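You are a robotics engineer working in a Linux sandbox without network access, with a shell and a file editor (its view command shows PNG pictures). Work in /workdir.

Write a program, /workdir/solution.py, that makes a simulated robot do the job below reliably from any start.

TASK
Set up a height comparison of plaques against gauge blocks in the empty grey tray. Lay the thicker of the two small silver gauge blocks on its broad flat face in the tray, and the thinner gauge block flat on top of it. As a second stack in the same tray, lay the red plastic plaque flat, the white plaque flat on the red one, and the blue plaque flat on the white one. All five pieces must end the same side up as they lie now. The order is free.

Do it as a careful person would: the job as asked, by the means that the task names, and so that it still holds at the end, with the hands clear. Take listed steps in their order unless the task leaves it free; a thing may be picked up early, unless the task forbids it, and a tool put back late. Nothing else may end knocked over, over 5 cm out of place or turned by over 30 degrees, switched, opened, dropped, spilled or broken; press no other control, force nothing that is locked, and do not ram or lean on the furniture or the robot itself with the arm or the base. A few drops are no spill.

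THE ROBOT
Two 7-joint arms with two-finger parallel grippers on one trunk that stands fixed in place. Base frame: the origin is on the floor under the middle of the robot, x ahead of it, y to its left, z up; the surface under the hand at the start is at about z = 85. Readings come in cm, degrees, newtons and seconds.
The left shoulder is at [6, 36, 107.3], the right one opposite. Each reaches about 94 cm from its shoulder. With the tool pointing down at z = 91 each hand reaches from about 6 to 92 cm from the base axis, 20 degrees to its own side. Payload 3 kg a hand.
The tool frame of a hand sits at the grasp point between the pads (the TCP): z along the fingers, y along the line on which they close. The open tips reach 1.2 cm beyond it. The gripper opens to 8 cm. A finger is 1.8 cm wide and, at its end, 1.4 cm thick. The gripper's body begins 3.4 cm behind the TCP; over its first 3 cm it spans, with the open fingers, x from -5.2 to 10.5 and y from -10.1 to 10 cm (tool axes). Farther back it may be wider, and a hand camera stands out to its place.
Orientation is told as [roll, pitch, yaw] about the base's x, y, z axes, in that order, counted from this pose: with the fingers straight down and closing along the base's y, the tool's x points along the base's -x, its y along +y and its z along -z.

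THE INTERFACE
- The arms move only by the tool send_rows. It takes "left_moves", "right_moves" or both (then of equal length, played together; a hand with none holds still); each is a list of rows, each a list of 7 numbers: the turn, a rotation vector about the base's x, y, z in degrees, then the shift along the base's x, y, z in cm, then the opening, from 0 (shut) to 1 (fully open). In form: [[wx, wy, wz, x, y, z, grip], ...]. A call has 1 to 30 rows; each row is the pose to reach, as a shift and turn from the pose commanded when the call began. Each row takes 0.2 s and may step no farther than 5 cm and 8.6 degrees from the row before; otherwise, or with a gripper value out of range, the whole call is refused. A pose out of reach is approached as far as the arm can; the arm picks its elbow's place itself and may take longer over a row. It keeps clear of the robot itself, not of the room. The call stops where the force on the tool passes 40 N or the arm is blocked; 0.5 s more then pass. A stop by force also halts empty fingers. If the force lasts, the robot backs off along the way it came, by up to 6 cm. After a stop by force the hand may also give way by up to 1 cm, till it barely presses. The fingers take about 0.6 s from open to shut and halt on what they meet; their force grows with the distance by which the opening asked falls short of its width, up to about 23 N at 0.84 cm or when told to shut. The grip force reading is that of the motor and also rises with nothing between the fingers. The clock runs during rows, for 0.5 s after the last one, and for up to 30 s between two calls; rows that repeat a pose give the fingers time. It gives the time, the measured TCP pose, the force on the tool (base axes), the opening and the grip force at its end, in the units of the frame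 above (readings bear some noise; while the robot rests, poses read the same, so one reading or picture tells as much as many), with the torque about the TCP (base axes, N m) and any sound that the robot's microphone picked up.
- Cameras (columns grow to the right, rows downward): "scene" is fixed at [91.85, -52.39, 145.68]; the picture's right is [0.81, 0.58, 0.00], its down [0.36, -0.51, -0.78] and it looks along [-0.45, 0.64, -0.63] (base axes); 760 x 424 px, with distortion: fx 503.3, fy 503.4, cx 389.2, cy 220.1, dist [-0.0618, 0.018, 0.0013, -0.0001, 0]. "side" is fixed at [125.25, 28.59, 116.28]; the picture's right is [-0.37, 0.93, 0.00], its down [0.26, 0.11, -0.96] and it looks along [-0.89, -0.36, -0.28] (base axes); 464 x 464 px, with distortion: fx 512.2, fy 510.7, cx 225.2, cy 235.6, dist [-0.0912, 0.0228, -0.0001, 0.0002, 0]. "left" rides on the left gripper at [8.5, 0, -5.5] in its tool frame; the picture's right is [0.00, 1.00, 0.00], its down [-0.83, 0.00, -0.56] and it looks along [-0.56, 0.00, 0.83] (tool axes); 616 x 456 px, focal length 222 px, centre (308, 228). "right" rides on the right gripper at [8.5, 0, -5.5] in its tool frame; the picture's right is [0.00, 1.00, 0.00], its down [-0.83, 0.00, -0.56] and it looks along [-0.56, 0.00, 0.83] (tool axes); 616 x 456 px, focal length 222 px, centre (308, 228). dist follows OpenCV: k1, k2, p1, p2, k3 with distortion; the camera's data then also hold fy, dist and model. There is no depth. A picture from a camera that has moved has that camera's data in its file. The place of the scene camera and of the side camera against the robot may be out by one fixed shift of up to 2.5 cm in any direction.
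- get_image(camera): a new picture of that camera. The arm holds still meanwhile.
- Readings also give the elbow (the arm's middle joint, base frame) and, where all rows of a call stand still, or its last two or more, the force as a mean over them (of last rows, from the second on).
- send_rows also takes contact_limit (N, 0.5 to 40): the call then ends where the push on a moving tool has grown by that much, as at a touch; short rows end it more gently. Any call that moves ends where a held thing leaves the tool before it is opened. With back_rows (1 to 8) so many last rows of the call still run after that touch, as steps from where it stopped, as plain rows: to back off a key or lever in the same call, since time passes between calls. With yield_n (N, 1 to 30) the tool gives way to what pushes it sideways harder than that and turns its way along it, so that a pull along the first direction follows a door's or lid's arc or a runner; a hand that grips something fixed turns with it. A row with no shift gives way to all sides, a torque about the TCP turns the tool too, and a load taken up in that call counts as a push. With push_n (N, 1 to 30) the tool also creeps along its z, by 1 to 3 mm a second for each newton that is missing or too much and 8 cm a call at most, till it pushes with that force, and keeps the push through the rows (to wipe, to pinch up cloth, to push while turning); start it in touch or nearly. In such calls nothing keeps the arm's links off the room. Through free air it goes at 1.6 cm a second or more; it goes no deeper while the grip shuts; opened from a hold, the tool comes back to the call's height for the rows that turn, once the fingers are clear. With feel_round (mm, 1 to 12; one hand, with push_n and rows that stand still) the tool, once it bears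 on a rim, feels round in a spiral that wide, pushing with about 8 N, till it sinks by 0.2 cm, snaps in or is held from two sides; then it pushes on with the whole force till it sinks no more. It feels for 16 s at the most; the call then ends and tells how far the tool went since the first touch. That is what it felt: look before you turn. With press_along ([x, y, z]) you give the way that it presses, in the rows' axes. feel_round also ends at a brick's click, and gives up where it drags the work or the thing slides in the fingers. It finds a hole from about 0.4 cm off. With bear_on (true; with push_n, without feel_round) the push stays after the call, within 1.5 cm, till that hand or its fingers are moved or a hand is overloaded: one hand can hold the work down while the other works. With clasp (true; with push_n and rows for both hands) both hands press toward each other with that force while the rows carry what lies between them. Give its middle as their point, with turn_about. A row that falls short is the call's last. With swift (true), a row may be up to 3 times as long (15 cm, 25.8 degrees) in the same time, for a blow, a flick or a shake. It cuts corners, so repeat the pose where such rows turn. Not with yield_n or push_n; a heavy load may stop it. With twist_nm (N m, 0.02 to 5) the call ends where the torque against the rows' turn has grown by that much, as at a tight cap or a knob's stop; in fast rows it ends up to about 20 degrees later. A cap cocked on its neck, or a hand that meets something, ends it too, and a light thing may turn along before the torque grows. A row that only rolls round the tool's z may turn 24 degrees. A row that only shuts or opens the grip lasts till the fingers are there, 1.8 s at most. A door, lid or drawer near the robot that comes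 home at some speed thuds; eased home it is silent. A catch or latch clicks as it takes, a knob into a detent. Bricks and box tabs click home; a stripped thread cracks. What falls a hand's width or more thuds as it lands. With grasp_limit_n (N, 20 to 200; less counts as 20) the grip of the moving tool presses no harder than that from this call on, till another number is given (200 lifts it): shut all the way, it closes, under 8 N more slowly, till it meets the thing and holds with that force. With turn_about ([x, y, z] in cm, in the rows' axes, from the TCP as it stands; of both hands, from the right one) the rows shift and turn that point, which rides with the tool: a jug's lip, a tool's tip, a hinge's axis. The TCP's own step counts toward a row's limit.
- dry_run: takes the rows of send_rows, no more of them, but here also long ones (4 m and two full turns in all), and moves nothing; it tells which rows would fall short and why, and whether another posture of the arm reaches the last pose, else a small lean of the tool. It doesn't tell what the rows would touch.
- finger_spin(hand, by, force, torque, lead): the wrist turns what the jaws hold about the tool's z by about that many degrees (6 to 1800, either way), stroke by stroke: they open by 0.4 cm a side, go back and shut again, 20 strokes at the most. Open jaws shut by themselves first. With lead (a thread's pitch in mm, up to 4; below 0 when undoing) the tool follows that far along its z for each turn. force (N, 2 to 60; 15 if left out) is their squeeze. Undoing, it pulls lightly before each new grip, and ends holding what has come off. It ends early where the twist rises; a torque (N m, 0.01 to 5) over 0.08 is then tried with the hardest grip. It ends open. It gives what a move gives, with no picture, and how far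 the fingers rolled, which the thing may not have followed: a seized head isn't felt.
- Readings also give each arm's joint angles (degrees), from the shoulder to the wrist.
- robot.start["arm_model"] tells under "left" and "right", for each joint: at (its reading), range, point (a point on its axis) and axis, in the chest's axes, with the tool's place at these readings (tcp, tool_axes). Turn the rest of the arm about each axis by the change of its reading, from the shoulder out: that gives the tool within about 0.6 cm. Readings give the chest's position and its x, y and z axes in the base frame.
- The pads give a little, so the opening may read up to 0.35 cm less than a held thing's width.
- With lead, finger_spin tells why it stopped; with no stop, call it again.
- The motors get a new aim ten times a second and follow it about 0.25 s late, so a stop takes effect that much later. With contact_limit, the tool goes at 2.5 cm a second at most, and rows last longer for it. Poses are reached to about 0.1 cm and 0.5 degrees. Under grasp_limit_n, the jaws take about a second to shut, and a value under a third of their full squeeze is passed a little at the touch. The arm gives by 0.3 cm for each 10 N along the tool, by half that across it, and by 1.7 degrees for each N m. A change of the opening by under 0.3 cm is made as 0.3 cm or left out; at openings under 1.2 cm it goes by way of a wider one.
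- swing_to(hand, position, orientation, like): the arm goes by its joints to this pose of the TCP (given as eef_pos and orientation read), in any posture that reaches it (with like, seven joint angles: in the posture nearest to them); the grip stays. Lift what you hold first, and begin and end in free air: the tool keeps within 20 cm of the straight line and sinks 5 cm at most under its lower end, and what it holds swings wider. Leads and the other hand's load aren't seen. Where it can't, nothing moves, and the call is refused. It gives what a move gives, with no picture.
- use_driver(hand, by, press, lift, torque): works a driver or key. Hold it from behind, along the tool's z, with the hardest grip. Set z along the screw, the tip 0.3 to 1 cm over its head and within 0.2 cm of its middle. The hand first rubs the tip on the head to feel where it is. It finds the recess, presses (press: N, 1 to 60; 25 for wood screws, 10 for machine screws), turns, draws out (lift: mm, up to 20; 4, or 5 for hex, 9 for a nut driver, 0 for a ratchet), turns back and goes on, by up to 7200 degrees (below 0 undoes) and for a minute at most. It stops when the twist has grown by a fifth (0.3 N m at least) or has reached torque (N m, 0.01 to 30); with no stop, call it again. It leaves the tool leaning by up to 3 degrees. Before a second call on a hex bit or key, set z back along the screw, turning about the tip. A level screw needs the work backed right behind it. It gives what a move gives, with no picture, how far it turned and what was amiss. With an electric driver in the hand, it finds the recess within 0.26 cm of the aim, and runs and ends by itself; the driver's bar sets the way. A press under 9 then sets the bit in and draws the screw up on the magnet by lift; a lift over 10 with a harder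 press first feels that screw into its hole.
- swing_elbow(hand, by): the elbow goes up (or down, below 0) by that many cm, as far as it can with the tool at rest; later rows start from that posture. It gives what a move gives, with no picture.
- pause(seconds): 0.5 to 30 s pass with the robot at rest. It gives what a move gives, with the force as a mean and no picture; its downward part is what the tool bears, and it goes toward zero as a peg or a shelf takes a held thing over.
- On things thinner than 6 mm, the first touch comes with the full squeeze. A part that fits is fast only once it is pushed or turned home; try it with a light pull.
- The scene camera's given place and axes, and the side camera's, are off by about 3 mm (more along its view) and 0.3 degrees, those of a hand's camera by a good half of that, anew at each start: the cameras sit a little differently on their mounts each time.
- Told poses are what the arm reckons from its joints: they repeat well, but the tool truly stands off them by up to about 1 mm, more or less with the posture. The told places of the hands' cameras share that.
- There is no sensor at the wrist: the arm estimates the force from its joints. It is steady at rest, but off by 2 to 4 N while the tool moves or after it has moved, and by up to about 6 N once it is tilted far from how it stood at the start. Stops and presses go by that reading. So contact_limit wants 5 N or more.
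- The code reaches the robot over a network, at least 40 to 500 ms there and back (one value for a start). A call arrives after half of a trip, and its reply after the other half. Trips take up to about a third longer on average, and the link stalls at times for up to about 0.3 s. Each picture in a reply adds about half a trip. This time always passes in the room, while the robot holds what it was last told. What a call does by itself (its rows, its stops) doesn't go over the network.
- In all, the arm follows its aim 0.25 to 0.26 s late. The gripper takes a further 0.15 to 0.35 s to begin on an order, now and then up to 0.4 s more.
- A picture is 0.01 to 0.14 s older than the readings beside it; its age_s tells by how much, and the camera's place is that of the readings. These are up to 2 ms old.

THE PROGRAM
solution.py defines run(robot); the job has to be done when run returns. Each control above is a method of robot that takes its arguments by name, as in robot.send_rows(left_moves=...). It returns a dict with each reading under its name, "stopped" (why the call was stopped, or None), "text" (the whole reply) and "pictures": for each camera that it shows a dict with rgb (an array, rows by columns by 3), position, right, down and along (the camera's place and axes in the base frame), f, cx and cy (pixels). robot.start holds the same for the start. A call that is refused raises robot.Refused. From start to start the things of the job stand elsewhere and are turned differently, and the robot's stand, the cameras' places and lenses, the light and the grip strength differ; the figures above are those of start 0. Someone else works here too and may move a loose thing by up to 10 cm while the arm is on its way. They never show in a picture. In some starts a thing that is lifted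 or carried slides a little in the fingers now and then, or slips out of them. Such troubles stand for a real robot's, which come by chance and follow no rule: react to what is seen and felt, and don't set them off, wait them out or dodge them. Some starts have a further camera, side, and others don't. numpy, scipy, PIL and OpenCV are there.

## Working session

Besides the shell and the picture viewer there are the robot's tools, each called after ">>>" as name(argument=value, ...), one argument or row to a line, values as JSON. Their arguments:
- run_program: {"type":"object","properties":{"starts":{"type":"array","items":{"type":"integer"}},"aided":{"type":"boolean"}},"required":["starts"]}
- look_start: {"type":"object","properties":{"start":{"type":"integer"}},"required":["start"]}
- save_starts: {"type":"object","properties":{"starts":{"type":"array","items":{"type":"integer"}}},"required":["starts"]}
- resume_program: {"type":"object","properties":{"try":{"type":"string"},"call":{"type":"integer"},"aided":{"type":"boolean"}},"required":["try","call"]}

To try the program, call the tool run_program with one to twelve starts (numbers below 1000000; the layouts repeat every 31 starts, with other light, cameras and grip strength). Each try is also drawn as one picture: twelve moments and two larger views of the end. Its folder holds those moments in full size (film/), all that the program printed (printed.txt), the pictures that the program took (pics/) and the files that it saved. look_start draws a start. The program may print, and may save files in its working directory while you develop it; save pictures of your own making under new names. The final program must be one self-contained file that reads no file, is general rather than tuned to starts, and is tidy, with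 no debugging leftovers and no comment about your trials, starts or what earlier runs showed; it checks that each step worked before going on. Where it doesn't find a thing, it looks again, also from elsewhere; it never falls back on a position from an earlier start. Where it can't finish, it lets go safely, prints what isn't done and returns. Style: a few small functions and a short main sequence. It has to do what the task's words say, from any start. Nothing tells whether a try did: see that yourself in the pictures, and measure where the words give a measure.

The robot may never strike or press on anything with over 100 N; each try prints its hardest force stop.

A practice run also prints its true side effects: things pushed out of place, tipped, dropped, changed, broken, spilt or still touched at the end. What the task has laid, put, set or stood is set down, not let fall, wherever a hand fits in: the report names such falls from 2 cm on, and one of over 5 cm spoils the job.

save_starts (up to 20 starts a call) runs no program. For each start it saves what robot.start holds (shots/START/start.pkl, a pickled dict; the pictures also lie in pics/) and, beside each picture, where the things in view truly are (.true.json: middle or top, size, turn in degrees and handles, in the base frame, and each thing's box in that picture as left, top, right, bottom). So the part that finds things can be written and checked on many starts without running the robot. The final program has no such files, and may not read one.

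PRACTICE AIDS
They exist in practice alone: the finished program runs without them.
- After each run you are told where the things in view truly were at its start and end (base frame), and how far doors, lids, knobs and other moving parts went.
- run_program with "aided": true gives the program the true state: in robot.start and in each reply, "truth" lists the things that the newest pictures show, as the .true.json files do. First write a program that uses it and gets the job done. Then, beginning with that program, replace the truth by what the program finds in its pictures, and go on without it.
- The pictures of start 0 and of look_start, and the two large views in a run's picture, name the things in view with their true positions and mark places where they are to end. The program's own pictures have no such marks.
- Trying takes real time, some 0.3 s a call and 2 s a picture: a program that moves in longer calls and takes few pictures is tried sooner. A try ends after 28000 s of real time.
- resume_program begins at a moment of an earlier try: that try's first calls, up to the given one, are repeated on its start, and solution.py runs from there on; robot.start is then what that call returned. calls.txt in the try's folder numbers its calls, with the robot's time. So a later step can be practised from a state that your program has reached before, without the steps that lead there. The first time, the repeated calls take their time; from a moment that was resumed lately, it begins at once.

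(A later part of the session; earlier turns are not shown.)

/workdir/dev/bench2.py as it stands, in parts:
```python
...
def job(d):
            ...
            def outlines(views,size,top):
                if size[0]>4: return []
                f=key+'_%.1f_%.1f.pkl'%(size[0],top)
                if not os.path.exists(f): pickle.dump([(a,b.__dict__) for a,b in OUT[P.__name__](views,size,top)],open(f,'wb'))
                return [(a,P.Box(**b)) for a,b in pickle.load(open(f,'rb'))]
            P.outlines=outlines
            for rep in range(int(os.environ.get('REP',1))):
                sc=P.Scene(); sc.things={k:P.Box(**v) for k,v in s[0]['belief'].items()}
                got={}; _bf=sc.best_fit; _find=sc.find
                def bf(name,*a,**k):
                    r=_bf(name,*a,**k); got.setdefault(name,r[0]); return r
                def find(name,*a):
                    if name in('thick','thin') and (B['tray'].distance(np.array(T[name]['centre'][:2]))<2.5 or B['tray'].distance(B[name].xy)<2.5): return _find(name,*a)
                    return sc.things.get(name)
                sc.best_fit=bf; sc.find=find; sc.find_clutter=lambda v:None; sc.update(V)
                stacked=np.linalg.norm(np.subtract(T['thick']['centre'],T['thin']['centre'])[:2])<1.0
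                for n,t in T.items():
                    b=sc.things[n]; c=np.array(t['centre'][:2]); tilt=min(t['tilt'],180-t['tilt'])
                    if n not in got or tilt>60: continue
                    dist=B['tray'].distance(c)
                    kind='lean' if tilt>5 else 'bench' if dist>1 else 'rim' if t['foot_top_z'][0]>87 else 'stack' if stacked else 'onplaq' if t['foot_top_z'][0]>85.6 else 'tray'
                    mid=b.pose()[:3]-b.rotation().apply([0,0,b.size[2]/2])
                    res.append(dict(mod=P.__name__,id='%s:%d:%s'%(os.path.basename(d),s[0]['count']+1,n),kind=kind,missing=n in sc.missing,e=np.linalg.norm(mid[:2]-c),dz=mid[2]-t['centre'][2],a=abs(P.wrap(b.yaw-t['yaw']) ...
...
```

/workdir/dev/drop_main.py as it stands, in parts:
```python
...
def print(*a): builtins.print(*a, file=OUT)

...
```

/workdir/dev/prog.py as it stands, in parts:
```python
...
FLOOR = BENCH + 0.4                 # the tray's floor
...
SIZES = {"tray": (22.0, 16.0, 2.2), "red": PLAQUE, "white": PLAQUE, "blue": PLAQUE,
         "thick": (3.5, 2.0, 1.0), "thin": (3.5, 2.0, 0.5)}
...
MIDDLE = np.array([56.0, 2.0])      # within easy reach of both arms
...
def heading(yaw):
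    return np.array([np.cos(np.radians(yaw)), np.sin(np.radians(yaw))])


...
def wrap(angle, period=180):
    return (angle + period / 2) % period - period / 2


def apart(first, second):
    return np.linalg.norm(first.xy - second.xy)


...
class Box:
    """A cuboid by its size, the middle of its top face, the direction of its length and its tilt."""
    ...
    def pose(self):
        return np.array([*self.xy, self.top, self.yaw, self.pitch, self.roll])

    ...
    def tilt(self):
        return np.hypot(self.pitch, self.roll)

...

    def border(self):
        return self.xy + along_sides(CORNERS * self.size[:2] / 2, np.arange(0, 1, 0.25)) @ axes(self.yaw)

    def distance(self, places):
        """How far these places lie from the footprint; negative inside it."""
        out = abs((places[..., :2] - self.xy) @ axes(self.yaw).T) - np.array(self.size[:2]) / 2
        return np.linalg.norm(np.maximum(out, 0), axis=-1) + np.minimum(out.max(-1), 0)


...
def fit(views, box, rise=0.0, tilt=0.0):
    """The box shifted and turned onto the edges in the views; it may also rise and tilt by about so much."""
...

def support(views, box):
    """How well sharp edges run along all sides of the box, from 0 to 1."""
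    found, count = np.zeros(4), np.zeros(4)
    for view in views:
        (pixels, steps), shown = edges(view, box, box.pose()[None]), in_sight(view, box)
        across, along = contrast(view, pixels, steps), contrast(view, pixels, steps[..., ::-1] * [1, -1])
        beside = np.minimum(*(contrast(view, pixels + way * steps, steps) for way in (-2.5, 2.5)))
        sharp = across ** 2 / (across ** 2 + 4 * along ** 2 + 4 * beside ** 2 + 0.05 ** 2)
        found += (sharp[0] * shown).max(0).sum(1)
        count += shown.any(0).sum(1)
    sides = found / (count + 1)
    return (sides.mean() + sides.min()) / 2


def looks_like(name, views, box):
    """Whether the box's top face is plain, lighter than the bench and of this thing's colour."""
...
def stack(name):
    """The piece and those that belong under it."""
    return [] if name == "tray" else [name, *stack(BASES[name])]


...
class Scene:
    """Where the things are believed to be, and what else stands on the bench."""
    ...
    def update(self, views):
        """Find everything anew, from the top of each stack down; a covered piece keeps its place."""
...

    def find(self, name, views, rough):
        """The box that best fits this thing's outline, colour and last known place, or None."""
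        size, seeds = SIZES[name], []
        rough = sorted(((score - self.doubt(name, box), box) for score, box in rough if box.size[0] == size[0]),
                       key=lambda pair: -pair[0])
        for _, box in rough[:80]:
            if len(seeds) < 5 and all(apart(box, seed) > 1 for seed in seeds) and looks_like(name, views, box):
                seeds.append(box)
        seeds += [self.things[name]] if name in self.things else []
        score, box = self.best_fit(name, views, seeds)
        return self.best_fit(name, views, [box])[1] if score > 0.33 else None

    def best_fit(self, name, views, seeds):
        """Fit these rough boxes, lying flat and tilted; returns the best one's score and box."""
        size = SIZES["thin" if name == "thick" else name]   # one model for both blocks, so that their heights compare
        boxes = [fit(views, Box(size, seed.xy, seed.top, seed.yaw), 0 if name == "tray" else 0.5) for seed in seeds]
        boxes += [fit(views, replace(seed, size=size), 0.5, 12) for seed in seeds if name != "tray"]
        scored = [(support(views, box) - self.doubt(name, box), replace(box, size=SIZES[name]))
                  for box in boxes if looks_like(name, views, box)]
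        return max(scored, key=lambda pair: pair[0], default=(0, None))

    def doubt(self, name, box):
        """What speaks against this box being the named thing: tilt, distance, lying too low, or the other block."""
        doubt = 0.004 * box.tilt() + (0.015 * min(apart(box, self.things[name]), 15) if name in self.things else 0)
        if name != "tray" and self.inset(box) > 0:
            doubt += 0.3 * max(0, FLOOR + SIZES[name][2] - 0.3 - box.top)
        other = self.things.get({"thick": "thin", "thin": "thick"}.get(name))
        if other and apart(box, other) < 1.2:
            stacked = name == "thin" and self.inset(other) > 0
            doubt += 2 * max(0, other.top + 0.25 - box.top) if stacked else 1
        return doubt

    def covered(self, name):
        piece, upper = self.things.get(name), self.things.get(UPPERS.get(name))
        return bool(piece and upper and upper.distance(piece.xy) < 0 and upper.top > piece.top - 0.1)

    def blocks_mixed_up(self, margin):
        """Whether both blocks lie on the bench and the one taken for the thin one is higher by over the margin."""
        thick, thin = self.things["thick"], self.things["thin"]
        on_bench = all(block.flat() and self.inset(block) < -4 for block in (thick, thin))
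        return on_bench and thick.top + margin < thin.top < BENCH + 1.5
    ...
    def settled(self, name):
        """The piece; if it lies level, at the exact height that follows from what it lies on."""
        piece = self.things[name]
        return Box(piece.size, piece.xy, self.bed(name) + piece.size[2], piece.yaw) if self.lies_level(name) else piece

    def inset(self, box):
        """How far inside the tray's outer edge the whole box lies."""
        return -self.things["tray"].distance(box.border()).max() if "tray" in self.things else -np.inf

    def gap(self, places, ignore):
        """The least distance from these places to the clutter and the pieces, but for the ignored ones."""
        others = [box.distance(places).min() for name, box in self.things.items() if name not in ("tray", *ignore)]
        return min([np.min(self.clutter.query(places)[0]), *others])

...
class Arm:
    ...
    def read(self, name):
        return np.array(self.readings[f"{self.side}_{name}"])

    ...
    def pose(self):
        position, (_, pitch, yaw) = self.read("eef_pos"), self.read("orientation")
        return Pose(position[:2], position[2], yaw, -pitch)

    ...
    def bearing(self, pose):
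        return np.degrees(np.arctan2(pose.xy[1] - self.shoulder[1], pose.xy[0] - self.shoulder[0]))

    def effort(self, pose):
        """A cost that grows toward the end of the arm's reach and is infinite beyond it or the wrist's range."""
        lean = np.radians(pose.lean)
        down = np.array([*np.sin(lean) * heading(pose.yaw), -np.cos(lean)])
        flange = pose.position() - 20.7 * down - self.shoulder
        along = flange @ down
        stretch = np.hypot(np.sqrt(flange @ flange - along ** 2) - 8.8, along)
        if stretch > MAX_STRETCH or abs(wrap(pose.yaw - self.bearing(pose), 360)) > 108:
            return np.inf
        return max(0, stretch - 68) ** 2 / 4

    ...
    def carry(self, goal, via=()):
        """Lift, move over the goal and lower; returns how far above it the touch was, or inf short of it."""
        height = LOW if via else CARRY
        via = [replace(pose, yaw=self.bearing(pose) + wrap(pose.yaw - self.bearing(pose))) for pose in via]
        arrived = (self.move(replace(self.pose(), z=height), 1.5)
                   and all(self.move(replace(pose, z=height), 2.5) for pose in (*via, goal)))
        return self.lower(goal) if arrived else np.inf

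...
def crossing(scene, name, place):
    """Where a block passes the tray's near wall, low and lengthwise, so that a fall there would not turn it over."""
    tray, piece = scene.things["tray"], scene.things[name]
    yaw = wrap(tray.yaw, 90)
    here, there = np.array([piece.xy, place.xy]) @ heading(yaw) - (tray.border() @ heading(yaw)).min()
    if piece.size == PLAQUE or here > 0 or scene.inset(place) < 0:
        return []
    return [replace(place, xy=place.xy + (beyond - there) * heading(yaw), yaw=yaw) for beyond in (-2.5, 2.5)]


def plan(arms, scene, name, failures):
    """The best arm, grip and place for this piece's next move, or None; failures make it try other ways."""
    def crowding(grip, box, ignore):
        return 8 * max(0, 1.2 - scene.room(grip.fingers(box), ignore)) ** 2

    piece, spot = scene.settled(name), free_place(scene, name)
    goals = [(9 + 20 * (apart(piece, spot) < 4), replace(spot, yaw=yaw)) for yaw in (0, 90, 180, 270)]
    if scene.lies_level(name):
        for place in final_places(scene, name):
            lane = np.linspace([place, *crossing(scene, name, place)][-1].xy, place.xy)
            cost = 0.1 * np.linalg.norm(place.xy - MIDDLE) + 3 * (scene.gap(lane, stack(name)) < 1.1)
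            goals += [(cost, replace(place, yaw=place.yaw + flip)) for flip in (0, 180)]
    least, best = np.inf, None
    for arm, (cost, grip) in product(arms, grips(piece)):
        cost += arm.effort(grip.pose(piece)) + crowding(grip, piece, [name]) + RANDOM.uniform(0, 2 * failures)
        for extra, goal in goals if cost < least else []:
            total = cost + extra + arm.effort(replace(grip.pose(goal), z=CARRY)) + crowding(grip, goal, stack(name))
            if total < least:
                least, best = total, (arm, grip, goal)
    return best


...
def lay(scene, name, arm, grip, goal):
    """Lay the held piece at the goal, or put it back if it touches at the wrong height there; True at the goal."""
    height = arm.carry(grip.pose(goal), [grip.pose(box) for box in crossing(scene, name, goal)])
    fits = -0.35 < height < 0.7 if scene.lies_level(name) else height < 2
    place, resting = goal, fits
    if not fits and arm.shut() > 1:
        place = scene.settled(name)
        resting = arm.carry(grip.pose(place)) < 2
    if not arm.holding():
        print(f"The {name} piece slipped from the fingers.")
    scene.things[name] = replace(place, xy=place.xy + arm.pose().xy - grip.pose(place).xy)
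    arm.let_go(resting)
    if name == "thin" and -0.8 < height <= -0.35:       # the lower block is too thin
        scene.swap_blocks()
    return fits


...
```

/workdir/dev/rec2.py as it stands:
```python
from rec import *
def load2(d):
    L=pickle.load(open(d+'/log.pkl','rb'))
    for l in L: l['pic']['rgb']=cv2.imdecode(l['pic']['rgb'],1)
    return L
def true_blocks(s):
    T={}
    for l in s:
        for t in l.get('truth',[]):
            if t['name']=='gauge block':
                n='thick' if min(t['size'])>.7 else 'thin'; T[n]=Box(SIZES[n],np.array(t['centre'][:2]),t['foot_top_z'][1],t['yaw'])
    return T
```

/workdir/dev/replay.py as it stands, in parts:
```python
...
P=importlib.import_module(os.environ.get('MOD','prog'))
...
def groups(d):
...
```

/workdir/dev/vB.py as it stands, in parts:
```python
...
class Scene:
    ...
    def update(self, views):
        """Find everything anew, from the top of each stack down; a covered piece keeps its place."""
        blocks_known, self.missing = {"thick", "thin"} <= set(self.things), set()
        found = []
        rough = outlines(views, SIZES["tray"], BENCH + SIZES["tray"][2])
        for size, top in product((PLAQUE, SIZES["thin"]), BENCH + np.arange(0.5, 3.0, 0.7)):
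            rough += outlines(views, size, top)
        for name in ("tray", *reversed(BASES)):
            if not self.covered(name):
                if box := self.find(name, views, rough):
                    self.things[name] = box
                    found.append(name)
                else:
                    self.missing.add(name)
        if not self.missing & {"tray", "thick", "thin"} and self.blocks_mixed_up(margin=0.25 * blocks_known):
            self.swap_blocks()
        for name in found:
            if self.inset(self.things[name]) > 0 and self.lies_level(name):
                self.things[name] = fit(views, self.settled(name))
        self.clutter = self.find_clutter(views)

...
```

```bash
cd /workdir/dev; python3 - <<'EOF'
s=open('prog.py').read()
old=s[s.index('    def find(self, name, views, rough):'):s.index('    def covered(')]
new='''    def find(self, name, views, rough):
        """The box that best fits this thing's outline, colour and last known place, or None."""
        def best(boxes):
            return max(((self.merit(name, views, box), box) for box in boxes), key=lambda pair: pair[0])

        size, known, seeds = SIZES[name], self.things.get(name), []
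        rough = sorted(((score - self.doubt(name, box), box) for score, box in rough if box.size[0] == size[0]),
                       key=lambda pair: -pair[0])
        for _, box in rough[:80]:
            if len(seeds) < 5 and all(apart(box, seed) > 1 for seed in seeds) and looks_like(name, views, box):
                seeds.append(box)
        boxes = [box for seed in seeds + ([known] if known else []) for box in fits(name, views, seed)]
        if known and name != "tray" and self.inset(known) > 0:
            boxes.append(fit(views, SETTLED))
        if not boxes:
            return None
        _, box = best(boxes)
        merit, box = best([box, *fits(name, views, box)])
        self.best_fit(name, merit)
        return replace(box, size=size) if merit > 0.33 else None

    def best_fit(self, name, merit):
        return merit, None

    def merit(self, name, views, box):
        """How well the box passes for the named thing; its edges count for more where it was last known to lie."""
        unmoved = max(0, 1 - apart(box, self.things[name]) ** 2) if name in self.things else 0
        return looks_like(name, views, box) * support(views, box) * (1 + 0.35 * unmoved) - self.doubt(name, box)

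    def doubt(self, name, box):
        """What speaks against this box being the named thing: tilt, distance, lying too low, or the other block."""
        doubt = 0.004 * box.tilt() + (0.015 * min(apart(box, self.things[name]), 15) if name in self.things else 0)
        if name != "tray" and self.inset(box) > 0:
            doubt += 0.5 * max(0, FLOOR + SIZES[name][2] - 0.15 - box.top)
        other = self.things.get({"thick": "thin", "thin": "thick"}.get(name))
        if other and apart(box, other) < 1.2:
            stacked = name == "thin" and self.inset(other) > 0
            doubt += 2 * max(0, other.top + 0.25 - box.top) if stacked else 1
        return doubt

'''
s=s.replace(old,new).replace('''def support(views, box):''','''def fits(name, views, seed):
    """The named thing fitted near this rough box, both lying flat and tilted."""
    if name == "tray":
        return [fit(views, seed)]
    seed = replace(seed, size=SIZES["thin" if name == "thick" else name])  # one model, so that the heights compare
    return [fit(views, replace(seed, pitch=0, roll=0), 0.5), fit(views, seed, 0.5, 12)]


def support(views, box):''')
open('vF.py','w').write(s.replace('SETTLED','self.settled(name)'))
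open('vG.py','w').write(s.replace('SETTLED','replace(self.settled(name), size=(*size[:2], 0.5))'))
EOF
MODS=vF,vG REP=2 SHOW=10 python3 bench2.py 009 012 013 014 015 016 017 019 > /tmp/bench2.txt 2>&1; cat /tmp/bench2.txt
```

```text
== vF
bench 12 bad 0 e50/95 0.20 0.29 s0/5/50 0.45 0.45 0.67 dt95 4
tray 140 bad 5 e50/95 0.16 0.31 s0/5/50 0.39 0.56 0.79 dt95 6
     014_start48:9:thick  e5.74 dz-0.51 a8 dt0/0 s0.39
     014_start48:9:thin  e5.68 dz0.47 a7 dt0/0 s0.58
     014_start48:9:thick  e5.76 dz-0.50 a9 dt0/0 s0.40
     014_start48:9:thin  e5.68 dz0.47 a6 dt3/0 s0.60
     016_start27:8:thick  e0.45 dz0.31 a3 dt0/0 s0.54
stack 56 bad 0 e50/95 0.14 0.28 s0/5/50 0.61 0.61 0.83 dt95 5
rim 2 bad 0 e50/95 0.05 0.06 s0/5/50 0.75 0.75 0.75 dt95 0
lean 20 bad 14 e50/95 0.56 1.07 s0/5/50 0.40 0.40 0.51 dt95 38
== vG
bench 12 bad 0 e50/95 0.20 0.29 s0/5/50 0.45 0.45 0.67 dt95 4
tray 140 bad 5 e50/95 0.15 0.32 s0/5/50 0.39 0.57 0.79 dt95 5
     014_start48:9:thick  e5.74 dz-0.51 a8 dt0/0 s0.39
     014_start48:9:thin  e5.68 dz0.47 a7 dt0/0 s0.58
     014_start48:9:thick  e5.76 dz-0.50 a9 dt0/0 s0.40
     014_start48:9:thin  e5.68 dz0.47 a6 dt3/0 s0.60
     016_start27:8:thick  e0.45 dz0.31 a3 dt0/0 s0.54
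stack 56 bad 0 e50/95 0.14 0.28 s0/5/50 0.61 0.61 0.83 dt95 5
rim 2 bad 0 e50/95 0.05 0.06 s0/5/50 0.75 0.75 0.75 dt95 0
lean 20 bad 14 e50/95 0.56 1.07 s0/5/50 0.40 0.40 0.51 dt95 38
351s
```

```bash
cd /workdir/dev; cp prog.py prog_v6.py; python3 - <<'EOF'
s=open('prog.py').read()
old=s[s.index('        seeds += [self.things[name]] if name in self.things else []'):s.index('    def doubt(')]
new='''        seeds += [self.things[name]] if name in self.things else []
        scored = self.ranked_fits(name, views, seeds)
        scored += self.ranked_fits(name, views, [box for _, box in scored[:1]])
        if name == "thick" and name in self.things and self.inset(self.things[name]) > 0:
            scored.append(self.resting_fit(name, views))
        score, box = max(scored, key=lambda pair: pair[0], default=(0, None))
        return box if score > 0.33 else None

    def ranked_fits(self, name, views, seeds):
        """Fit these rough boxes, lying flat and tilted; returns scores and boxes, the best first."""
        size = SIZES["thin" if name == "thick" else name]   # one model for both blocks, so that their heights compare
        boxes = [fit(views, Box(size, seed.xy, seed.top, seed.yaw), 0 if name == "tray" else 0.5) for seed in seeds]
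        boxes += [fit(views, replace(seed, size=size), 0.5, 12) for seed in seeds if name != "tray"]
        return sorted(((support(views, box) - self.doubt(name, box), replace(box, size=SIZES[name]))
                       for box in boxes if looks_like(name, views, box)), key=lambda pair: -pair[0])

    def resting_fit(self, name, views):
        """Score and box for a block that still rests where it did; favoured, as silver shows faintly in the tray."""
        box = fit(views, self.settled(name))
        return support(views, box) * (1 + 0.35 * max(0, 1 - apart(box, self.things[name]) ** 2)), box

'''
s=s.replace(old,new).replace("doubt += 0.3 * max(0, FLOOR + SIZES[name][2] - 0.3 - box.top)","doubt += 0.5 * max(0, FLOOR + SIZES[name][2] - 0.15 - box.top)")
open('vH.py','w').write(s)
b=open('bench2.py').read()
b=b.replace('''got={}; _bf=sc.best_fit; _find=sc.find
                def bf(name,*a,**k):
                    r=_bf(name,*a,**k); got.setdefault(name,r[0]); return r
''','''got={}; _find=sc.find
                if os.environ.get('FAKE'):
                    if sc.inset(sc.things['thick'])<1 or np.linalg.norm(np.subtract(T['thick']['centre'],T['thin']['centre'])[:2])<1.0: continue
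                    k=sc.things['thick']; sc.things['thin']=P.Box(P.SIZES['thin'],k.xy.copy(),86.9,k.yaw)
''').replace('''<2.5 or B['tray'].distance(B[name].xy)<2.5): return _find(name,*a)''','''<2.5 or B['tray'].distance(sc.things[name].xy)<2.5):
                        r=_find(name,*a); got[name]=P.support(V,r) if r else 0; return r''').replace('sc.best_fit=bf; ','')
open('bench2.py','w').write(b)
EOF
(MODS=vH REP=2 SHOW=10 python3 bench2.py 009 012 013 014 015 016 017 019; FAKE=1 MODS=prog,vH SHOW=8 python3 bench2.py 009 012 014 015 016 017 019) > /tmp/bench2.txt 2>&1; cat /tmp/bench2.txt
```

```text
== vH
bench 12 bad 0 e50/95 0.20 0.29 s0/5/50 0.52 0.52 0.61 dt95 4
tray 140 bad 7 e50/95 0.17 0.41 s0/5/50 0.35 0.39 0.58 dt95 1
     009_start28:6:thick  e0.49 dz0.00 a1 dt0/0 s0.47
     009_start28:6:thick  e0.49 dz-0.00 a1 dt0/0 s0.47
     014_start48:9:thick  e5.75 dz-0.51 a8 dt1/0 s0.62
     014_start48:9:thin  e5.67 dz0.47 a6 dt3/0 s0.65
     014_start48:9:thick  e5.75 dz-0.51 a8 dt0/0 s0.62
     014_start48:9:thin  e5.67 dz0.47 a6 dt3/0 s0.65
     016_start27:8:thick  e0.48 dz0.36 a2 dt0/0 s0.40
stack 56 bad 0 e50/95 0.15 0.28 s0/5/50 0.46 0.47 0.62 dt95 5
rim 2 bad 0 e50/95 0.06 0.06 s0/5/50 0.56 0.56 0.56 dt95 0
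lean 20 bad 14 e50/95 0.55 0.66 s0/5/50 0.38 0.38 0.43 dt95 38
168s
== prog
bench 40 bad 6 e50/95 0.18 17.21 s0/5/50 0.50 0.63 0.78 dt95 4
     009_start26:8:thin  e0.43 dz0.03 a0 dt0/0 s0.80
     012_start14:6:thin  e16.36 dz1.12 a3 dt0/0 s0.68
     016_start1:8:thin  e16.08 dz0.95 a90 dt0/0 s0.72
     016_start18:9:thin  e17.17 dz1.21 a26 dt0/0 s0.69
     016_start18:12:thin  e21.51 dz1.20 a14 dt0/0 s0.71
     017_start67:9:thin  e17.95 dz1.30 a16 dt4/0 s0.73
tray 57 bad 4 e50/95 0.15 0.47 s0/5/50 0.38 0.44 0.57 dt95 7
     014_start48:9:thick  e5.74 dz-0.51 a8 dt0/0 s0.62
     014_start48:9:thin  e5.68 dz0.47 a7 dt0/0 s0.62
     016_start27:9:thick  e0.45 dz-0.32 a1 dt0/0 s0.59
     019_start713:6:thick  e0.57 dz-0.44 a4 dt7/0 s0.55
rim 1 bad 0 e50/95 0.06 0.06 s0/5/50 0.56 0.56 0.56 dt95 0
lean 9 bad 7 e50/95 0.74 9.37 s0/5/50 0.00 0.00 0.40 dt95 36
== vH
bench 40 bad 5 e50/95 0.17 17.21 s0/5/50 0.52 0.63 0.78 dt95 2
     009_start26:8:thin  e0.43 dz0.02 a0 dt0/0 s0.79
     016_start1:8:thin  e16.08 dz0.97 a90 dt0/0 s0.72
     016_start18:9:thin  e17.17 dz1.21 a26 dt0/0 s0.69
     016_start18:12:thin  e21.51 dz1.21 a14 dt0/0 s0.71
     017_start67:9:thin  e17.95 dz1.30 a16 dt4/0 s0.74
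tray 58 bad 3 e50/95 0.17 0.42 s0/5/50 0.34 0.38 0.55 dt95 0
     009_start28:6:thick  e0.49 dz-0.00 a0 dt0/0 s0.47
     014_start48:9:thick  e5.75 dz-0.51 a9 dt0/0 s0.62
     014_start48:9:thin  e5.68 dz0.37 a7 dt1/0 s0.64
rim 1 bad 0 e50/95 0.05 0.05 s0/5/50 0.56 0.56 0.56 dt95 0
lean 9 bad 8 e50/95 0.67 9.37 s0/5/50 0.00 0.00 0.37 dt95 38
171s
```

```bash
cd /workdir/dev; python3 - <<'EOF'
s=open('prog.py').read()
old=s[s.index('        seeds += [self.things[name]] if name in self.things else []'):s.index('    def doubt(')]
new='''        seeds += [self.things[name]] if name in self.things else []
        scored = self.ranked_fits(name, views, seeds)
        scored += self.ranked_fits(name, views, [box for _, box in scored[:1]])
        score, box = max(scored, key=lambda pair: pair[0], default=(0, None))
        return box if score > 0.33 else None

    def ranked_fits(self, name, views, seeds):
        """Fit these rough boxes, lying flat and tilted; returns scores and boxes, the best first."""
        def score(box):
            unmoved = max(0, 1 - apart(box, self.things[name]) ** 2) if faint else 0
            return support(views, box) * (1 + 0.35 * unmoved) - self.doubt(name, box)

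        # The silver block hardly shows against the tray's floor, so its last place there counts for more.
        faint = name == "thick" and name in self.things and self.inset(self.things[name]) > 0
        size = SIZES["thin" if name == "thick" else name]   # one model for both blocks, so that their heights compare
        boxes = [fit(views, Box(size, seed.xy, seed.top, seed.yaw), 0 if name == "tray" else 0.5) for seed in seeds]
        boxes += [fit(views, replace(seed, size=size), 0.5, 12) for seed in seeds if name != "tray"]
        boxes += [fit(views, self.settled(name))] if faint else []
        scored = [(score(box), replace(box, size=SIZES[name])) for box in boxes if looks_like(name, views, box)]
        return sorted(scored, key=lambda pair: -pair[0])

'''
s=s.replace(old,new).replace("doubt += 0.3 * max(0, FLOOR + SIZES[name][2] - 0.3 - box.top)","doubt += 0.5 * max(0, FLOOR + SIZES[name][2] - 0.15 - box.top)")
open('vI.py','w').write(s)
EOF
MODS=vI REP=3 SHOW=10 python3 bench2.py 009 012 013 014 015 016 017 019 > /tmp/bench2.txt 2>&1; cat /tmp/bench2.txt; for a in "016_start1 8" "016_start18 9" "017_start67 9"; do set -- $a; grep -A4 "SURVEY $2 " ../runs/$1/log.txt | grep thick; done
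cat > r713.py <<'EOF'
from replay import *
G=[v for k,v in groups('../runs/018_start713') if k=='survey']
for rep in range(3):
    sc=P.Scene(); sc.update(G[3]); sc.things['thick']=P.Box(P.SIZES['thick'],np.array([79.15,-12.7]),86.4,172.3)
    for V in G[4:6]: sc.update(V); print(sc.things['thick'].pose())
EOF
MOD=vI python3 r713.py
```

```text
== vI
bench 18 bad 0 e50/95 0.20 0.29 s0/5/50 0.51 0.51 0.61 dt95 9
tray 210 bad 13 e50/95 0.16 0.46 s0/5/50 0.38 0.42 0.61 dt95 5
     014_start48:9:thick  e5.75 dz-0.50 a9 dt0/0 s0.62
     014_start48:9:thin  e5.67 dz0.48 a6 dt3/0 s0.65
     014_start48:9:thick  e6.05 dz-0.00 a5 dt0/0 s0.49
     014_start48:9:thin  e5.67 dz0.47 a6 dt3/0 s0.65
     014_start48:9:thick  e5.75 dz-0.51 a9 dt0/0 s0.62
     014_start48:9:thin  e5.66 dz0.50 a7 dt3/0 s0.65
     016_start27:8:thick  e0.48 dz0.35 a2 dt0/0 s0.40
     016_start27:8:thick  e0.48 dz0.37 a2 dt0/0 s0.41
     016_start27:8:thick  e0.50 dz0.40 a2 dt0/0 s0.42
     016_start27:9:thick  e0.46 dz-0.33 a1 dt0/0 s0.59
stack 84 bad 0 e50/95 0.14 0.28 s0/5/50 0.46 0.47 0.62 dt95 5
rim 3 bad 0 e50/95 0.05 0.06 s0/5/50 0.56 0.56 0.56 dt95 0
lean 30 bad 22 e50/95 0.53 0.61 s0/5/50 0.36 0.38 0.43 dt95 38
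266s
 499.8     thick [ 80.77 -15.74  86.41 122.3    0.     0.  ] s0.72 IN [e0.22 a-1 z86.4 t0]
 562.8     thick [ 66.49 -11.59  86.66 190.98   0.     0.  ] s0.65 IN [e0.19 a0 z86.4 t0]
 613.0     thick [ 78.67 -22.23  86.75  92.68  -1.49   3.4 ] s0.75 IN [e0.04 a-1 z86.4 t0]
[ 79.25 -12.89  86.42 172.34   0.     0.  ]
[ 79.21 -12.86  86.4  173.1    0.     0.  ]
[ 79.26 -12.9   86.42 172.48   0.     0.  ]
[ 79.21 -12.86  86.4  173.09   0.     0.  ]
[ 79.25 -12.89  86.42 172.26   0.     0.  ]
[ 79.19 -12.88  86.51 171.64  -0.98   1.77]
```

```bash
cd /workdir/dev; cp vI.py prog.py; python3 - <<'EOF'
s=open('prog.py').read()
def rep(a,b):
    global s
    assert s.count(a)==1,a
    s=s.replace(a,b)
rep('''    def effort(self, pose):''','''    def twist(self, pose):
        return abs(wrap(pose.yaw - self.bearing(pose), 360))

    def effort(self, pose):''')
rep("abs(wrap(pose.yaw - self.bearing(pose), 360)) > 108:","self.twist(pose) > 108:")
rep('''        via = [replace(pose, yaw=self.bearing(pose) + wrap(pose.yaw - self.bearing(pose))) for pose in via]
''','')
rep('''    return [replace(place, xy=place.xy + (beyond - there) * heading(yaw), yaw=yaw) for beyond in (-2.5, 2.5)]
''','''    stops = (-2.5,) if abs(wrap(place.yaw - yaw)) < 15 else (-2.5, 2.5)
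    return [replace(place, xy=place.xy + (beyond - there) * heading(yaw), yaw=yaw) for beyond in stops]
''')
rep('''            lane = np.linspace([place, *crossing(scene, name, place)][-1].xy, place.xy)
            cost = 0.1 * np.linalg.norm(place.xy - MIDDLE) + 3 * (scene.gap(lane, stack(name)) < 1.1)
            goals += [(cost, replace(place, yaw=place.yaw + flip)) for flip in (0, 180)]
''','''            stops = crossing(scene, name, place)
            lane = np.linspace([place, *stops][-1].xy, place.xy)
            cost = 0.1 * np.linalg.norm(place.xy - MIDDLE) + 3 * (scene.gap(lane, stack(name)) < 1.1)
            goals += [(cost + 2 * (len(stops) > 1), box) for box in place.both_ways()]
''')
rep('''    def border(self):''','''    def both_ways(self):
        return self, replace(self, yaw=self.yaw + 180)

    def border(self):''')
rep('''    height = arm.carry(grip.pose(goal), [grip.pose(box) for box in crossing(scene, name, goal)])
''','''    via = [min(map(grip.pose, stop.both_ways()), key=arm.twist) for stop in crossing(scene, name, goal)]
    height = arm.carry(grip.pose(goal), via)
''')
open('prog.py','w').write(s)
EOF
cat t11.py
```

```text
from rec import *
class R: pass
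def truth(s):
    th=[]
    for f in sorted(glob.glob(f'../shots/{s}/pics/*.true.json')):
        for t in json.load(open(f))['things']:
            t=dict(t); t.pop('box',None)
            if t not in th: th.append(t)
    T={}
    for t in th:
        if t['name']=='tested sample tray': T['tray']=Box(SIZES['tray'],np.array(t['top'][:2]),87.2,t['yaw'])
        if t['name']=='gauge block':
            n='thick' if t['size'][2]>.7 else 'thin'; T[n]=Box(SIZES[n],np.array(t['centre'][:2]),85+SIZES[n][2],t['yaw'])
    pl=sorted([t for t in th if t['name']=='test plaque'],key=lambda t:t['centre'][1])
    rest=sorted(pl[1:],key=lambda t:-t['centre'][0])
    for n,t in zip(('red','white','blue'),pl[:1]+rest): T[n]=Box(PLAQUE,np.array(t['centre'][:2]),85.5,t['yaw'])
    return T,th
if __name__=='__main__':
  for s in range(31):
    r=R(); r.start=pickle.load(open(f'../shots/{s}/start.pkl','rb'))
    arms=[Arm(r,'left'),Arm(r,'right')]
    sc=Scene(); sc.things,th=truth(s); sc.missing=set(SIZES)-set(sc.things); sc.clutter=KDTree([[0,0]])
    o=[]; t0=time.time()
    for i in range(14):
        n=sc.next_piece()
        if n is None or n in sc.missing: break
        m=plan(arms,sc,n,0)
        if not m: o.append(n+' NONE'); break
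        a,g,gl=m
        o.append('%s:%s%s%s%s%s'%(n,a.side[0],'/len' if g.turn%180 else '','/o%.1f'%g.ahead if g.ahead else '','/l%d'%g.lean if g.lean else '','>RELAY' if sc.inset(gl)<0 else '(%.0f,%.0f)'%tuple(gl.xy) if BASES[n]=='tray' else ''))
        if n in('thick','thin') and sc.inset(gl)>0:
            C=crossing(sc,n,gl); pts=[sc.things[n].xy]+[c.xy for c in C]+[gl.xy]
            way=np.concatenate([np.linspace(p,q,30) for p,q in zip(pts,pts[1:])]); ef=[a.effort(replace(p,z=LOW,yaw=a.bearing(p)+wrap(p.yaw-a.bearing(p)))) for p in map(g.pose,C)]
            o.append('[rim%.1f over%.1f ef%.1f]'%(sc.things['tray'].distance(way[:30]).min(),sc.things['blue'].distance(way).min(),max(ef,default=-1)))
        sc.things[n]=gl
    gauge=[t for t in th if t['name']=='thickness gauge']
    print(s,'%.1fs'%(time.time()-t0),sc.missing or '',' '.join(o),'OK' if n is None else 'FAIL')
```

```bash
cd /workdir/dev; sed -i "s/ef=\[a.effort(replace(p,z=LOW,yaw=a.bearing(p)+wrap(p.yaw-a.bearing(p)))) for p in map(g.pose,C)\]/VV=[min(map(g.pose,c.both_ways()),key=a.twist) for c in C]; ef=[a.effort(replace(p,z=LOW)) for p in VV]/; s/o.append('\[rim%.1f over%.1f ef%.1f\]'%(/o.append('[n%d dy%.0f rim%.1f over%.1f ef%.1f]'%(len(C),abs(wrap(VV[-1].yaw-g.pose(gl).yaw,360)) if C else -1,/" t11.py; head -3 rec.py; python3 t11.py | sed 's/^\([0-9]*\) [0-9.]*s/\1/' | cut -c1-200
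```

```text
import pickle,glob,json,time,sys
from prog import *
import prog
0  red:r(71,-6) white:l blue:l thick:r(79,-12) [n1 dy0 rim2.5 over1.7 ef0.0] thin:r [n1 dy0 rim2.5 over1.7 ef0.0] OK
1  red:r(71,-15) white:r/o2.0 blue:r thick:r(73,-21) [n1 dy0 rim1.8 over3.9 ef0.0] thin:r [n1 dy0 rim2.4 over3.9 ef0.0] OK
2  red:l/o1.1(79,5) white:l/o1.1 blue:l/o1.1 thick:r/o0.5(78,-6) [n1 dy0 rim2.5 over7.7 ef0.0] thin:r/o0.5 [n1 dy0 rim2.5 over7.7 ef0.0] OK
3  red:r(76,-4) white:l/o2.0 blue:r thick:l(75,3) [n1 dy0 rim2.5 over3.2 ef0.0] thin:l [n1 dy0 rim2.5 over3.2 ef0.0] OK
4  red:l(70,-3) white:l blue:l thick:r/o0.5(79,-7) [n1 dy0 rim2.5 over1.7 ef0.0] thin:r/o0.5 [n1 dy0 rim2.5 over1.7 ef0.0] OK
5  red:r(79,-14) white:l>RELAY white:r blue:r thick:r(79,-23) [n1 dy0 rim2.5 over5.4 ef0.0] thin:r [n1 dy0 rim2.5 over5.4 ef0.0] OK
6  red:r(77,-11) white:l>RELAY white:r blue:r thick:r(76,-19) [n1 dy0 rim2.5 over4.4 ef0.0] thin:r [n1 dy0 rim2.5 over4.4 ef0.0] OK
7  red:l(71,-1) white:l blue:l thick:r(68,-9) [n1 dy0 rim2.5 over5.4 ef0.0] thin:r [n1 dy0 rim2.5 over5.4 ef0.0] OK
8  red:l(78,8) white:l blue:l thick:r/o0.5(77,-1) [n1 dy0 rim2.5 over5.4 ef0.0] thin:r/o0.5 [n1 dy0 rim2.5 over5.4 ef0.0] OK
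9  red:r(73,-7) white:l/o2.0 blue:l/o2.0 thick:r(73,-15) [n1 dy0 rim2.5 over4.4 ef0.0] thin:r [n1 dy0 rim2.5 over4.4 ef0.0] OK
10  red:r(79,-13) white:l/o1.1>RELAY white:r blue:r/o2.0 thick:r/o0.5(79,-4) [n1 dy0 rim2.5 over5.4 ef0.0] thin:r/o0.5 [n1 dy0 rim2.5 over5.4 ef0.0] OK
11  red:r(77,-6) white:l/o2.0/l7 blue:r/o1.1 thick:r(77,-13) [n1 dy0 rim2.5 over4.4 ef0.0] thin:r [n1 dy0 rim2.5 over4.4 ef0.0] OK
12  red:l(70,3) white:l blue:l thick:r(76,-4) [n1 dy0 rim2.5 over3.2 ef0.0] thin:r [n1 dy0 rim2.5 over3.2 ef0.0] OK
13  red:l(68,-8) white:l blue:l thick:r(68,-14) [n1 dy0 rim2.5 over3.9 ef0.0] thin:r [n1 dy0 rim2.5 over3.9 ef0.0] OK
14  red:l(65,-5) white:l/len blue:l thick:r(66,-14) [n1 dy0 rim2.5 over6.5 ef0.0] thin:r [n1 dy0 rim2.5 over6.5 ef0.0] OK
15  red:r(73,-4) white:l/o1.1 blue:l/o1.1 thick:r/o0.5(79,-9) [n2 dy90 rim2.5 over1.2 ef0.0] thin:r/o0.5 [n2 dy90 rim2.5 over1.2 ef0.0] OK
16  red:r(76,-11) white:l>RELAY white:r blue:r/o1.1 thick:r(76,-19) [n1 dy0 rim2.5 over4.3 ef0.0] thin:r [n1 dy0 rim2.5 over4.3 ef0.0] OK
17  red:r(70,-13) white:r/o1.1 blue:l/o2.0 thick:r(70,-20) [n1 dy0 rim2.5 over3.9 ef0.0] thin:r [n1 dy0 rim2.5 over3.9 ef0.0] OK
18  red:l(66,-5) white:l blue:l thick:l(66,-11) [n1 dy0 rim2.5 over3.9 ef0.0] thin:l [n1 dy0 rim2.5 over3.9 ef0.0] OK
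19  red:r(74,-5) white:l/o1.1 blue:l/o1.1 thick:r/len(76,-12) [n1 dy180 rim2.5 over4.3 ef0.0] thin:r [n1 dy0 rim2.5 over4.3 ef0.0] OK
20  red:l/o2.0(81,4) white:l/o1.1/l7 blue:l/o2.0 thick:r/o1.0(81,-8) [n1 dy0 rim2.5 over6.4 ef0.0] thin:r/o1.0 [n1 dy0 rim2.5 over9.9 ef0.0] OK
21  red:r(73,-10) white:l/o1.1/l7 blue:r thick:r(79,-17) [n1 dy0 rim2.5 over1.7 ef0.0] thin:r [n1 dy0 rim2.5 over1.7 ef0.0] OK
22  red:r(79,-10) white:l/o1.1>RELAY white:r blue:r/len/o1.3 thick:r(78,-19) [n1 dy0 rim2.5 over5.5 ef0.0] thin:r [n1 dy0 rim2.5 over5.5 ef0.0] OK
23  red:l(70,3) white:l blue:l thick:l(70,-5) [n1 dy0 rim2.5 over4.3 ef0.0] thin:l [n1 dy0 rim2.5 over4.3 ef0.0] OK
24  red:r(73,-15) white:r blue:r thick:r(72,-23) [n1 dy0 rim2.5 over4.3 ef0.0] thin:r [n1 dy0 rim2.5 over4.3 ef0.0] OK
25  red:l(70,-4) white:l blue:l thick:r(76,-11) [n1 dy0 rim2.5 over1.7 ef0.0] thin:r [n1 dy0 rim2.5 over1.7 ef0.0] OK
26  red:l(70,-5) white:l blue:l thick:r(70,-13) [n1 dy0 rim2.5 over4.4 ef0.0] thin:r [n1 dy0 rim2.5 over4.4 ef0.0] OK
27  red:l/o2.0(80,5) white:l/o2.0 blue:l/o2.0 thick:r/o0.5(79,-7) [n1 dy0 rim2.5 over7.8 ef0.0] thin:r/o0.5 [n1 dy0 rim2.5 over9.9 ef0.0] OK
28  red:r(74,-11) white:l>RELAY white:r blue:r thick:r(74,-19) [n1 dy0 rim2.5 over4.4 ef0.0] thin:r [n1 dy0 rim2.5 over4.4 ef0.0] OK
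29  red:l(73,-1) white:l blue:l thick:l(74,7) [n1 dy0 rim2.5 over4.3 ef0.0] thin:l [n1 dy0 rim2.5 over4.3 ef0.0] OK
30  red:r(79,-13) white:r/o2.0/l7 blue:r thick:r(79,-21) [n1 dy0 rim2.5 over4.4 ef0.0] thin:r [n1 dy0 rim2.5 over4.4 ef0.0] OK
```

```bash
cd /workdir/dev; python3 - <<'EOF'
s=open('prog.py').read()
a='''    via = [min(map(grip.pose, stop.both_ways()), key=arm.twist) for stop in crossing(scene, name, goal)]
'''
assert s.count(a)==1
s=s.replace(a,'''    def turning(pose):
        return 2 * arm.twist(pose) + abs(wrap(pose.yaw - grip.pose(goal).yaw, 360))

    via = [min(map(grip.pose, stop.both_ways()), key=turning) for stop in crossing(scene, name, goal)]
''')
open('prog.py','w').write(s)
EOF
awk 'length>120' prog.py; cat prog.py wrap.py > ../solution.py; python3 -c "import ast;ast.parse(open('../solution.py').read())"
```

```text
(no output)
```

>>> run_program(
  starts=[2003,2034,2108,2211,2314,2417,2520,2623,2726,2829,2932,3035],
  aided=true,
)

```text
start 2003: the program ran to its end; ended at 594 s after 313 calls; force stops 0; side effects: none; picture: runs/020_start2003/film.png
truly, at the start (base frame, cm): gauge block middle [52.2, -3.5, 85.5], turned -166.0 degrees; tested sample tray top [76.2, -9.0, 85.4], turned -88.0 degrees; gauge block middle [52.9, -7.6, 85.2], turned 180.0 degrees; test plaque middle [50.8, -17.0, 85.2], turned -4.0 degrees; test plaque middle [72.6, 7.9, 85.2], turned -177.0 degrees; test plaque middle [64.6, 17.7, 85.2], turned 78.0 degrees; thickness gauge spindle middle [72.0, 40.0, 100.7], slid to -0.0 (shut 0.0, open 3.5); white door switch plunger middle [73.2, -27.9, 88.7], slid to -0.0 (shut 0.0, open 0.8); thickness gauge middle [75.0, 40.0, 93.7], turned -90.0 degrees; door switch middle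 [73.2, -27.9, 86.7], turned -95.0 degrees; grey door switch plunger middle [73.3, -33.6, 88.7], slid to -0.0 (shut 0.0, open 0.8); door switch middle [73.3, -33.6, 86.7], turned -85.0 degrees; sample tray middle [76.2, -9.0, 86.1], turned -88.0 degrees; black door switch plunger middle [72.6, -40.2, 88.7], slid to -0.0 (shut 0.0, open 0.8); abrader power switch middle [48.2, 57.6, 91.1], turned to -7.0 degrees (shut -7.0, open 7.0); second white door switch plunger middle [79.9, -28.0, 88.7], slid to -0.0 (shut 0.0, open 0.8)
truly, at the end (base frame, cm): gauge block middle [76.0, -12.5, 85.9], turned -178.0 degrees; tested sample tray top [76.2, -9.0, 85.4], turned -88.0 degrees; gauge block middle [76.1, -12.7, 86.6], turned -179.0 degrees; test plaque middle [73.3, -4.5, 85.6], turned 92.0 degrees; test plaque middle [73.3, -4.5, 86.1], turned 90.0 degrees; test plaque middle [73.2, -4.8, 86.6], turned -90.0 degrees; abrader power switch middle [48.2, 57.6, 91.1], turned to -7.0 degrees (shut -7.0, open 7.0); abrader rubs dial middle [46.5, 62.3, 90.9], turned to -0.0 degrees (shut 0.0, open 70.0); thickness gauge on button middle [70.1, 41.6, 97.6], slid to -0.0 (shut 0.0, open 0.3); abrader supply reel middle [57.6, 64.5, 103.0], turned to 0.0 degrees (shut 0.0, open 360.0); thickness gauge spindle middle [72.0, 40.0, 100.7], slid to -0.0 (shut 0.0, open 3.5); life tester preset dial middle [43.9, -76.2, 108.5], turned to 0.0 degrees (shut 0.0, open 120.0); black door switch plunger middle [72.6, -40.2, 88.7], slid to -0.0 (shut 0.0, open 0.8); grey door switch plunger middle [73.3, -33.6, 88.7], slid to -0.0 (shut 0.0, open 0.8); white door switch plunger middle [73.2, -27.9, 88.7], slid to -0.0 (shut 0.0, open 0.8); thickness gauge middle [75.0, 40.0, 93.7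], turned -90.0 degrees
truly, parts that move: thickness gauge spindle slides from 0 (shut) to 35 (open) mm: -0 at the start, -0 to -0 on the way, -0 at the end; white door switch plunger slides from 0 (shut) to 8 (open) mm: -0 at the start, -0 to -0 on the way, -0 at the end; grey door switch plunger slides from 0 (shut) to 8 (open) mm: -0 at the start, -0 to -0 on the way, -0 at the end; black door switch plunger slides from 0 (shut) to 8 (open) mm: -0 at the start, -0 to -0 on the way, -0 at the end; abrader power switch turns from -7 (shut) to 7 (open) degrees: -7 at the start, -7 to -7 on the way, -7 at the end; second white door switch plunger slides from 0 (shut) to 8 (open) mm: -0 at the start, -0 to -0 on the way, -0 at the end; abrader rubs dial turns from 0 (shut) to 70 (open) degrees: -0 at the start, -0 to -0 on the way, -0 at the end; abrader supply reel turns from 0 (shut) to 360 (open) degrees: 0 at the start, 0 to 0 on the way, 0 at the end
The red piece slipped from the fingers.
The red piece slipped from the fingers.
The white piece slipped from the fingers.
The thick piece slipped from the fingers.
Both stacks are in place.

start 2034: the program ran to its end; ended at 533 s after 247 calls; force stops 0; side effects: none; picture: runs/020_start2034/film.png
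truly, at the start (base frame, cm): gauge block middle [52.2, -3.5, 85.5], turned -166.0 degrees; tested sample tray top [76.2, -9.0, 85.4], turned -88.0 degrees; gauge block middle [52.9, -7.6, 85.2], turned 180.0 degrees; test plaque middle [50.8, -17.0, 85.2], turned -4.0 degrees; test plaque middle [72.6, 7.9, 85.2], turned -177.0 degrees; test plaque middle [64.6, 17.7, 85.2], turned 78.0 degrees; thickness gauge zero button middle [70.1, 38.4, 97.6], slid to -0.0 (shut 0.0, open 0.3); thickness gauge spindle middle [72.0, 40.0, 100.7], slid to -0.0 (shut 0.0, open 3.5); thickness gauge on button middle [70.1, 41.6, 97.6], slid to -0.0 (shut 0.0, open 0.3); white door switch plunger middle [73.2, -27.9, 88.7], slid to -0.0 (shut 0.0, open 0.8); grey door switch plunger middle [73.3, -33.6, 88.7], slid to -0.0 (shut 0.0, open 0.8); door switch middle [73.2, -27.9, 86.7], turned -95.0 degrees; door switch middle [73.3, -33.6, 86.7], turned -85.0 degrees; thickness gauge middle [75.0, 40.0, 93.7], turned -90.0 degrees; black door switch plunger middle [72.6, -40.2, 88.7], slid to -0.0 (shut 0.0, open 0.8); door switch middle [72.6, -40.2, 86.7], turned -91.0 degrees
truly, at the end (base frame, cm): gauge block middle [75.8, -5.4, 85.9], turned -178.0 degrees; tested sample tray top [76.2, -9.0, 85.4], turned -88.0 degrees; gauge block middle [75.8, -5.4, 86.6], turned -179.0 degrees; test plaque middle [76.6, -13.5, 85.6], turned 86.0 degrees; test plaque middle [76.6, -13.5, 86.1], turned -93.0 degrees; test plaque middle [76.7, -13.2, 86.6], turned 88.0 degrees; abrader power switch middle [48.2, 57.6, 91.1], turned to -7.0 degrees (shut -7.0, open 7.0); abrader rubs dial middle [46.5, 62.3, 90.9], turned to -0.0 degrees (shut 0.0, open 70.0); thickness gauge zero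 button middle [70.1, 38.4, 97.6], slid to -0.0 (shut 0.0, open 0.3); thickness gauge on button middle [70.1, 41.6, 97.6], slid to -0.0 (shut 0.0, open 0.3); abrader supply reel middle [57.6, 64.5, 103.0], turned to 0.0 degrees (shut 0.0, open 360.0); thickness gauge spindle middle [72.0, 40.0, 100.7], slid to -0.0 (shut 0.0, open 3.5); life tester preset dial middle [43.9, -76.2, 108.5], turned to 0.0 degrees (shut 0.0, open 120.0); black door switch plunger middle [72.6, -40.2, 88.7], slid to -0.0 (shut 0.0, open 0.8); grey door switch plunger middle [73.3, -33.6, 88.7], slid to -0.0 (shut 0.0, open 0.8); white door switch plunger middle [73.2, -27.9, 88.7], slid to -0.0 (shut 0.0, open 0.8)
truly, parts that move: thickness gauge zero button slides from 0 (shut) to 3 (open) mm: -0 at the start, -0 to -0 on the way, -0 at the end; thickness gauge spindle slides from 0 (shut) to 35 (open) mm: -0 at the start, -0 to -0 on the way, -0 at the end; thickness gauge on button slides from 0 (shut) to 3 (open) mm: -0 at the start, -0 to -0 on the way, -0 at the end; white door switch plunger slides from 0 (shut) to 8 (open) mm: -0 at the start, -0 to -0 on the way, -0 at the end; grey door switch plunger slides from 0 (shut) to 8 (open) mm: -0 at the start, -0 to -0 on the way, -0 at the end; black door switch plunger slides from 0 (shut) to 8 (open) mm: -0 at the start, -0 to -0 on the way, -0 at the end; abrader power switch turns from -7 (shut) to 7 (open) degrees: -7 at the start, -7 to -7 on the way, -7 at the end; second white door switch plunger slides from 0 (shut) to 8 (open) mm: -0 at the start, -0 to -0 on the way, -0 at the end
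The red piece slipped from the fingers.
The thin piece slipped from the fingers.
Both stacks are in place.

start 2108: the program ran to its end; ended at 437 s after 192 calls; force stops 0; side effects: none; picture: runs/020_start2108/film.png
truly, at the start (base frame, cm): gauge block middle [55.0, 0.4, 85.5], turned 26.0 degrees; tested sample tray top [76.4, -8.2, 85.4], turned 172.0 degrees; gauge block middle [53.1, -10.3, 85.2], turned 125.0 degrees; test plaque middle [63.7, -23.0, 85.2], turned -72.0 degrees; test plaque middle [77.2, 10.8, 85.2], turned 3.0 degrees; test plaque middle [66.0, 14.1, 85.2], turned -90.0 degrees; thickness gauge spindle middle [77.0, 40.0, 100.7], slid to -0.0 (shut 0.0, open 3.5); white door switch plunger middle [74.0, -23.8, 88.7], slid to -0.0 (shut 0.0, open 0.8); grey door switch plunger middle [74.1, -29.5, 88.7], slid to -0.0 (shut 0.0, open 0.8); door switch middle [74.0, -23.8, 86.7], turned -95.0 degrees; door switch middle [74.1, -29.5, 86.7], turned -85.0 degrees; black door switch plunger middle [73.4, -36.1, 88.7], slid to -0.0 (shut 0.0, open 0.8); thickness gauge middle [80.0, 40.0, 93.7], turned -90.0 degrees; door switch middle [73.4, -36.1, 86.7], turned -91.0 degrees; second white door switch plunger middle [80.7, -23.9, 88.7], slid to -0.0 (shut 0.0, open 0.8); sample tray middle [77.0, -29.9, 86.1], turned -90.0 degrees
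truly, at the end (base frame, cm): gauge block middle [78.9, -12.1, 85.9], turned -8.0 degrees; tested sample tray top [76.6, -8.2, 85.4], turned 172.0 degrees; gauge block middle [78.8, -11.9, 86.6], turned -9.0 degrees; test plaque middle [71.2, -5.8, 85.6], turned -98.0 degrees; test plaque middle [71.2, -5.6, 86.1], turned -97.0 degrees; test plaque middle [71.2, -5.4, 86.6], turned -98.0 degrees; abrader power switch middle [53.2, 57.6, 91.1], turned to -7.0 degrees (shut -7.0, open 7.0); abrader rubs dial middle [51.5, 62.3, 90.9], turned to -0.0 degrees (shut 0.0, open 70.0); abrader supply reel middle [62.6, 64.5, 103.0], turned to 0.0 degrees (shut 0.0, open 360.0); thickness gauge spindle middle [77.0, 40.0, 100.7], slid to -0.0 (shut 0.0, open 3.5); black door switch plunger middle [73.4, -36.1, 88.7], slid to -0.0 (shut 0.0, open 0.8); grey door switch plunger middle [74.1, -29.5, 88.7], slid to -0.0 (shut 0.0, open 0.8)
truly, parts that move: thickness gauge spindle slides from 0 (shut) to 35 (open) mm: -0 at the start, -0 to -0 on the way, -0 at the end; white door switch plunger slides from 0 (shut) to 8 (open) mm: -0 at the start, -0 to -0 on the way, -0 at the end; grey door switch plunger slides from 0 (shut) to 8 (open) mm: -0 at the start, -0 to -0 on the way, -0 at the end; black door switch plunger slides from 0 (shut) to 8 (open) mm: -0 at the start, -0 to -0 on the way, -0 at the end; second white door switch plunger slides from 0 (shut) to 8 (open) mm: -0 at the start, -0 to -0 on the way, -0 at the end; abrader power switch turns from -7 (shut) to 7 (open) degrees: -7 at the start, -7 to -7 on the way, -7 at the end; abrader rubs dial turns from 0 (shut) to 70 (open) degrees: -0 at the start, -0 to -0 on the way, -0 at the end; abrader supply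 reel turns from 0 (shut) to 360 (open) degrees: 0 at the start, 0 to 0 on the way, 0 at the end
Both stacks are in place.

start 2211: the program ran to its end; ended at 593 s after 310 calls; force stops 0; side effects: none; picture: runs/020_start2211/film.png
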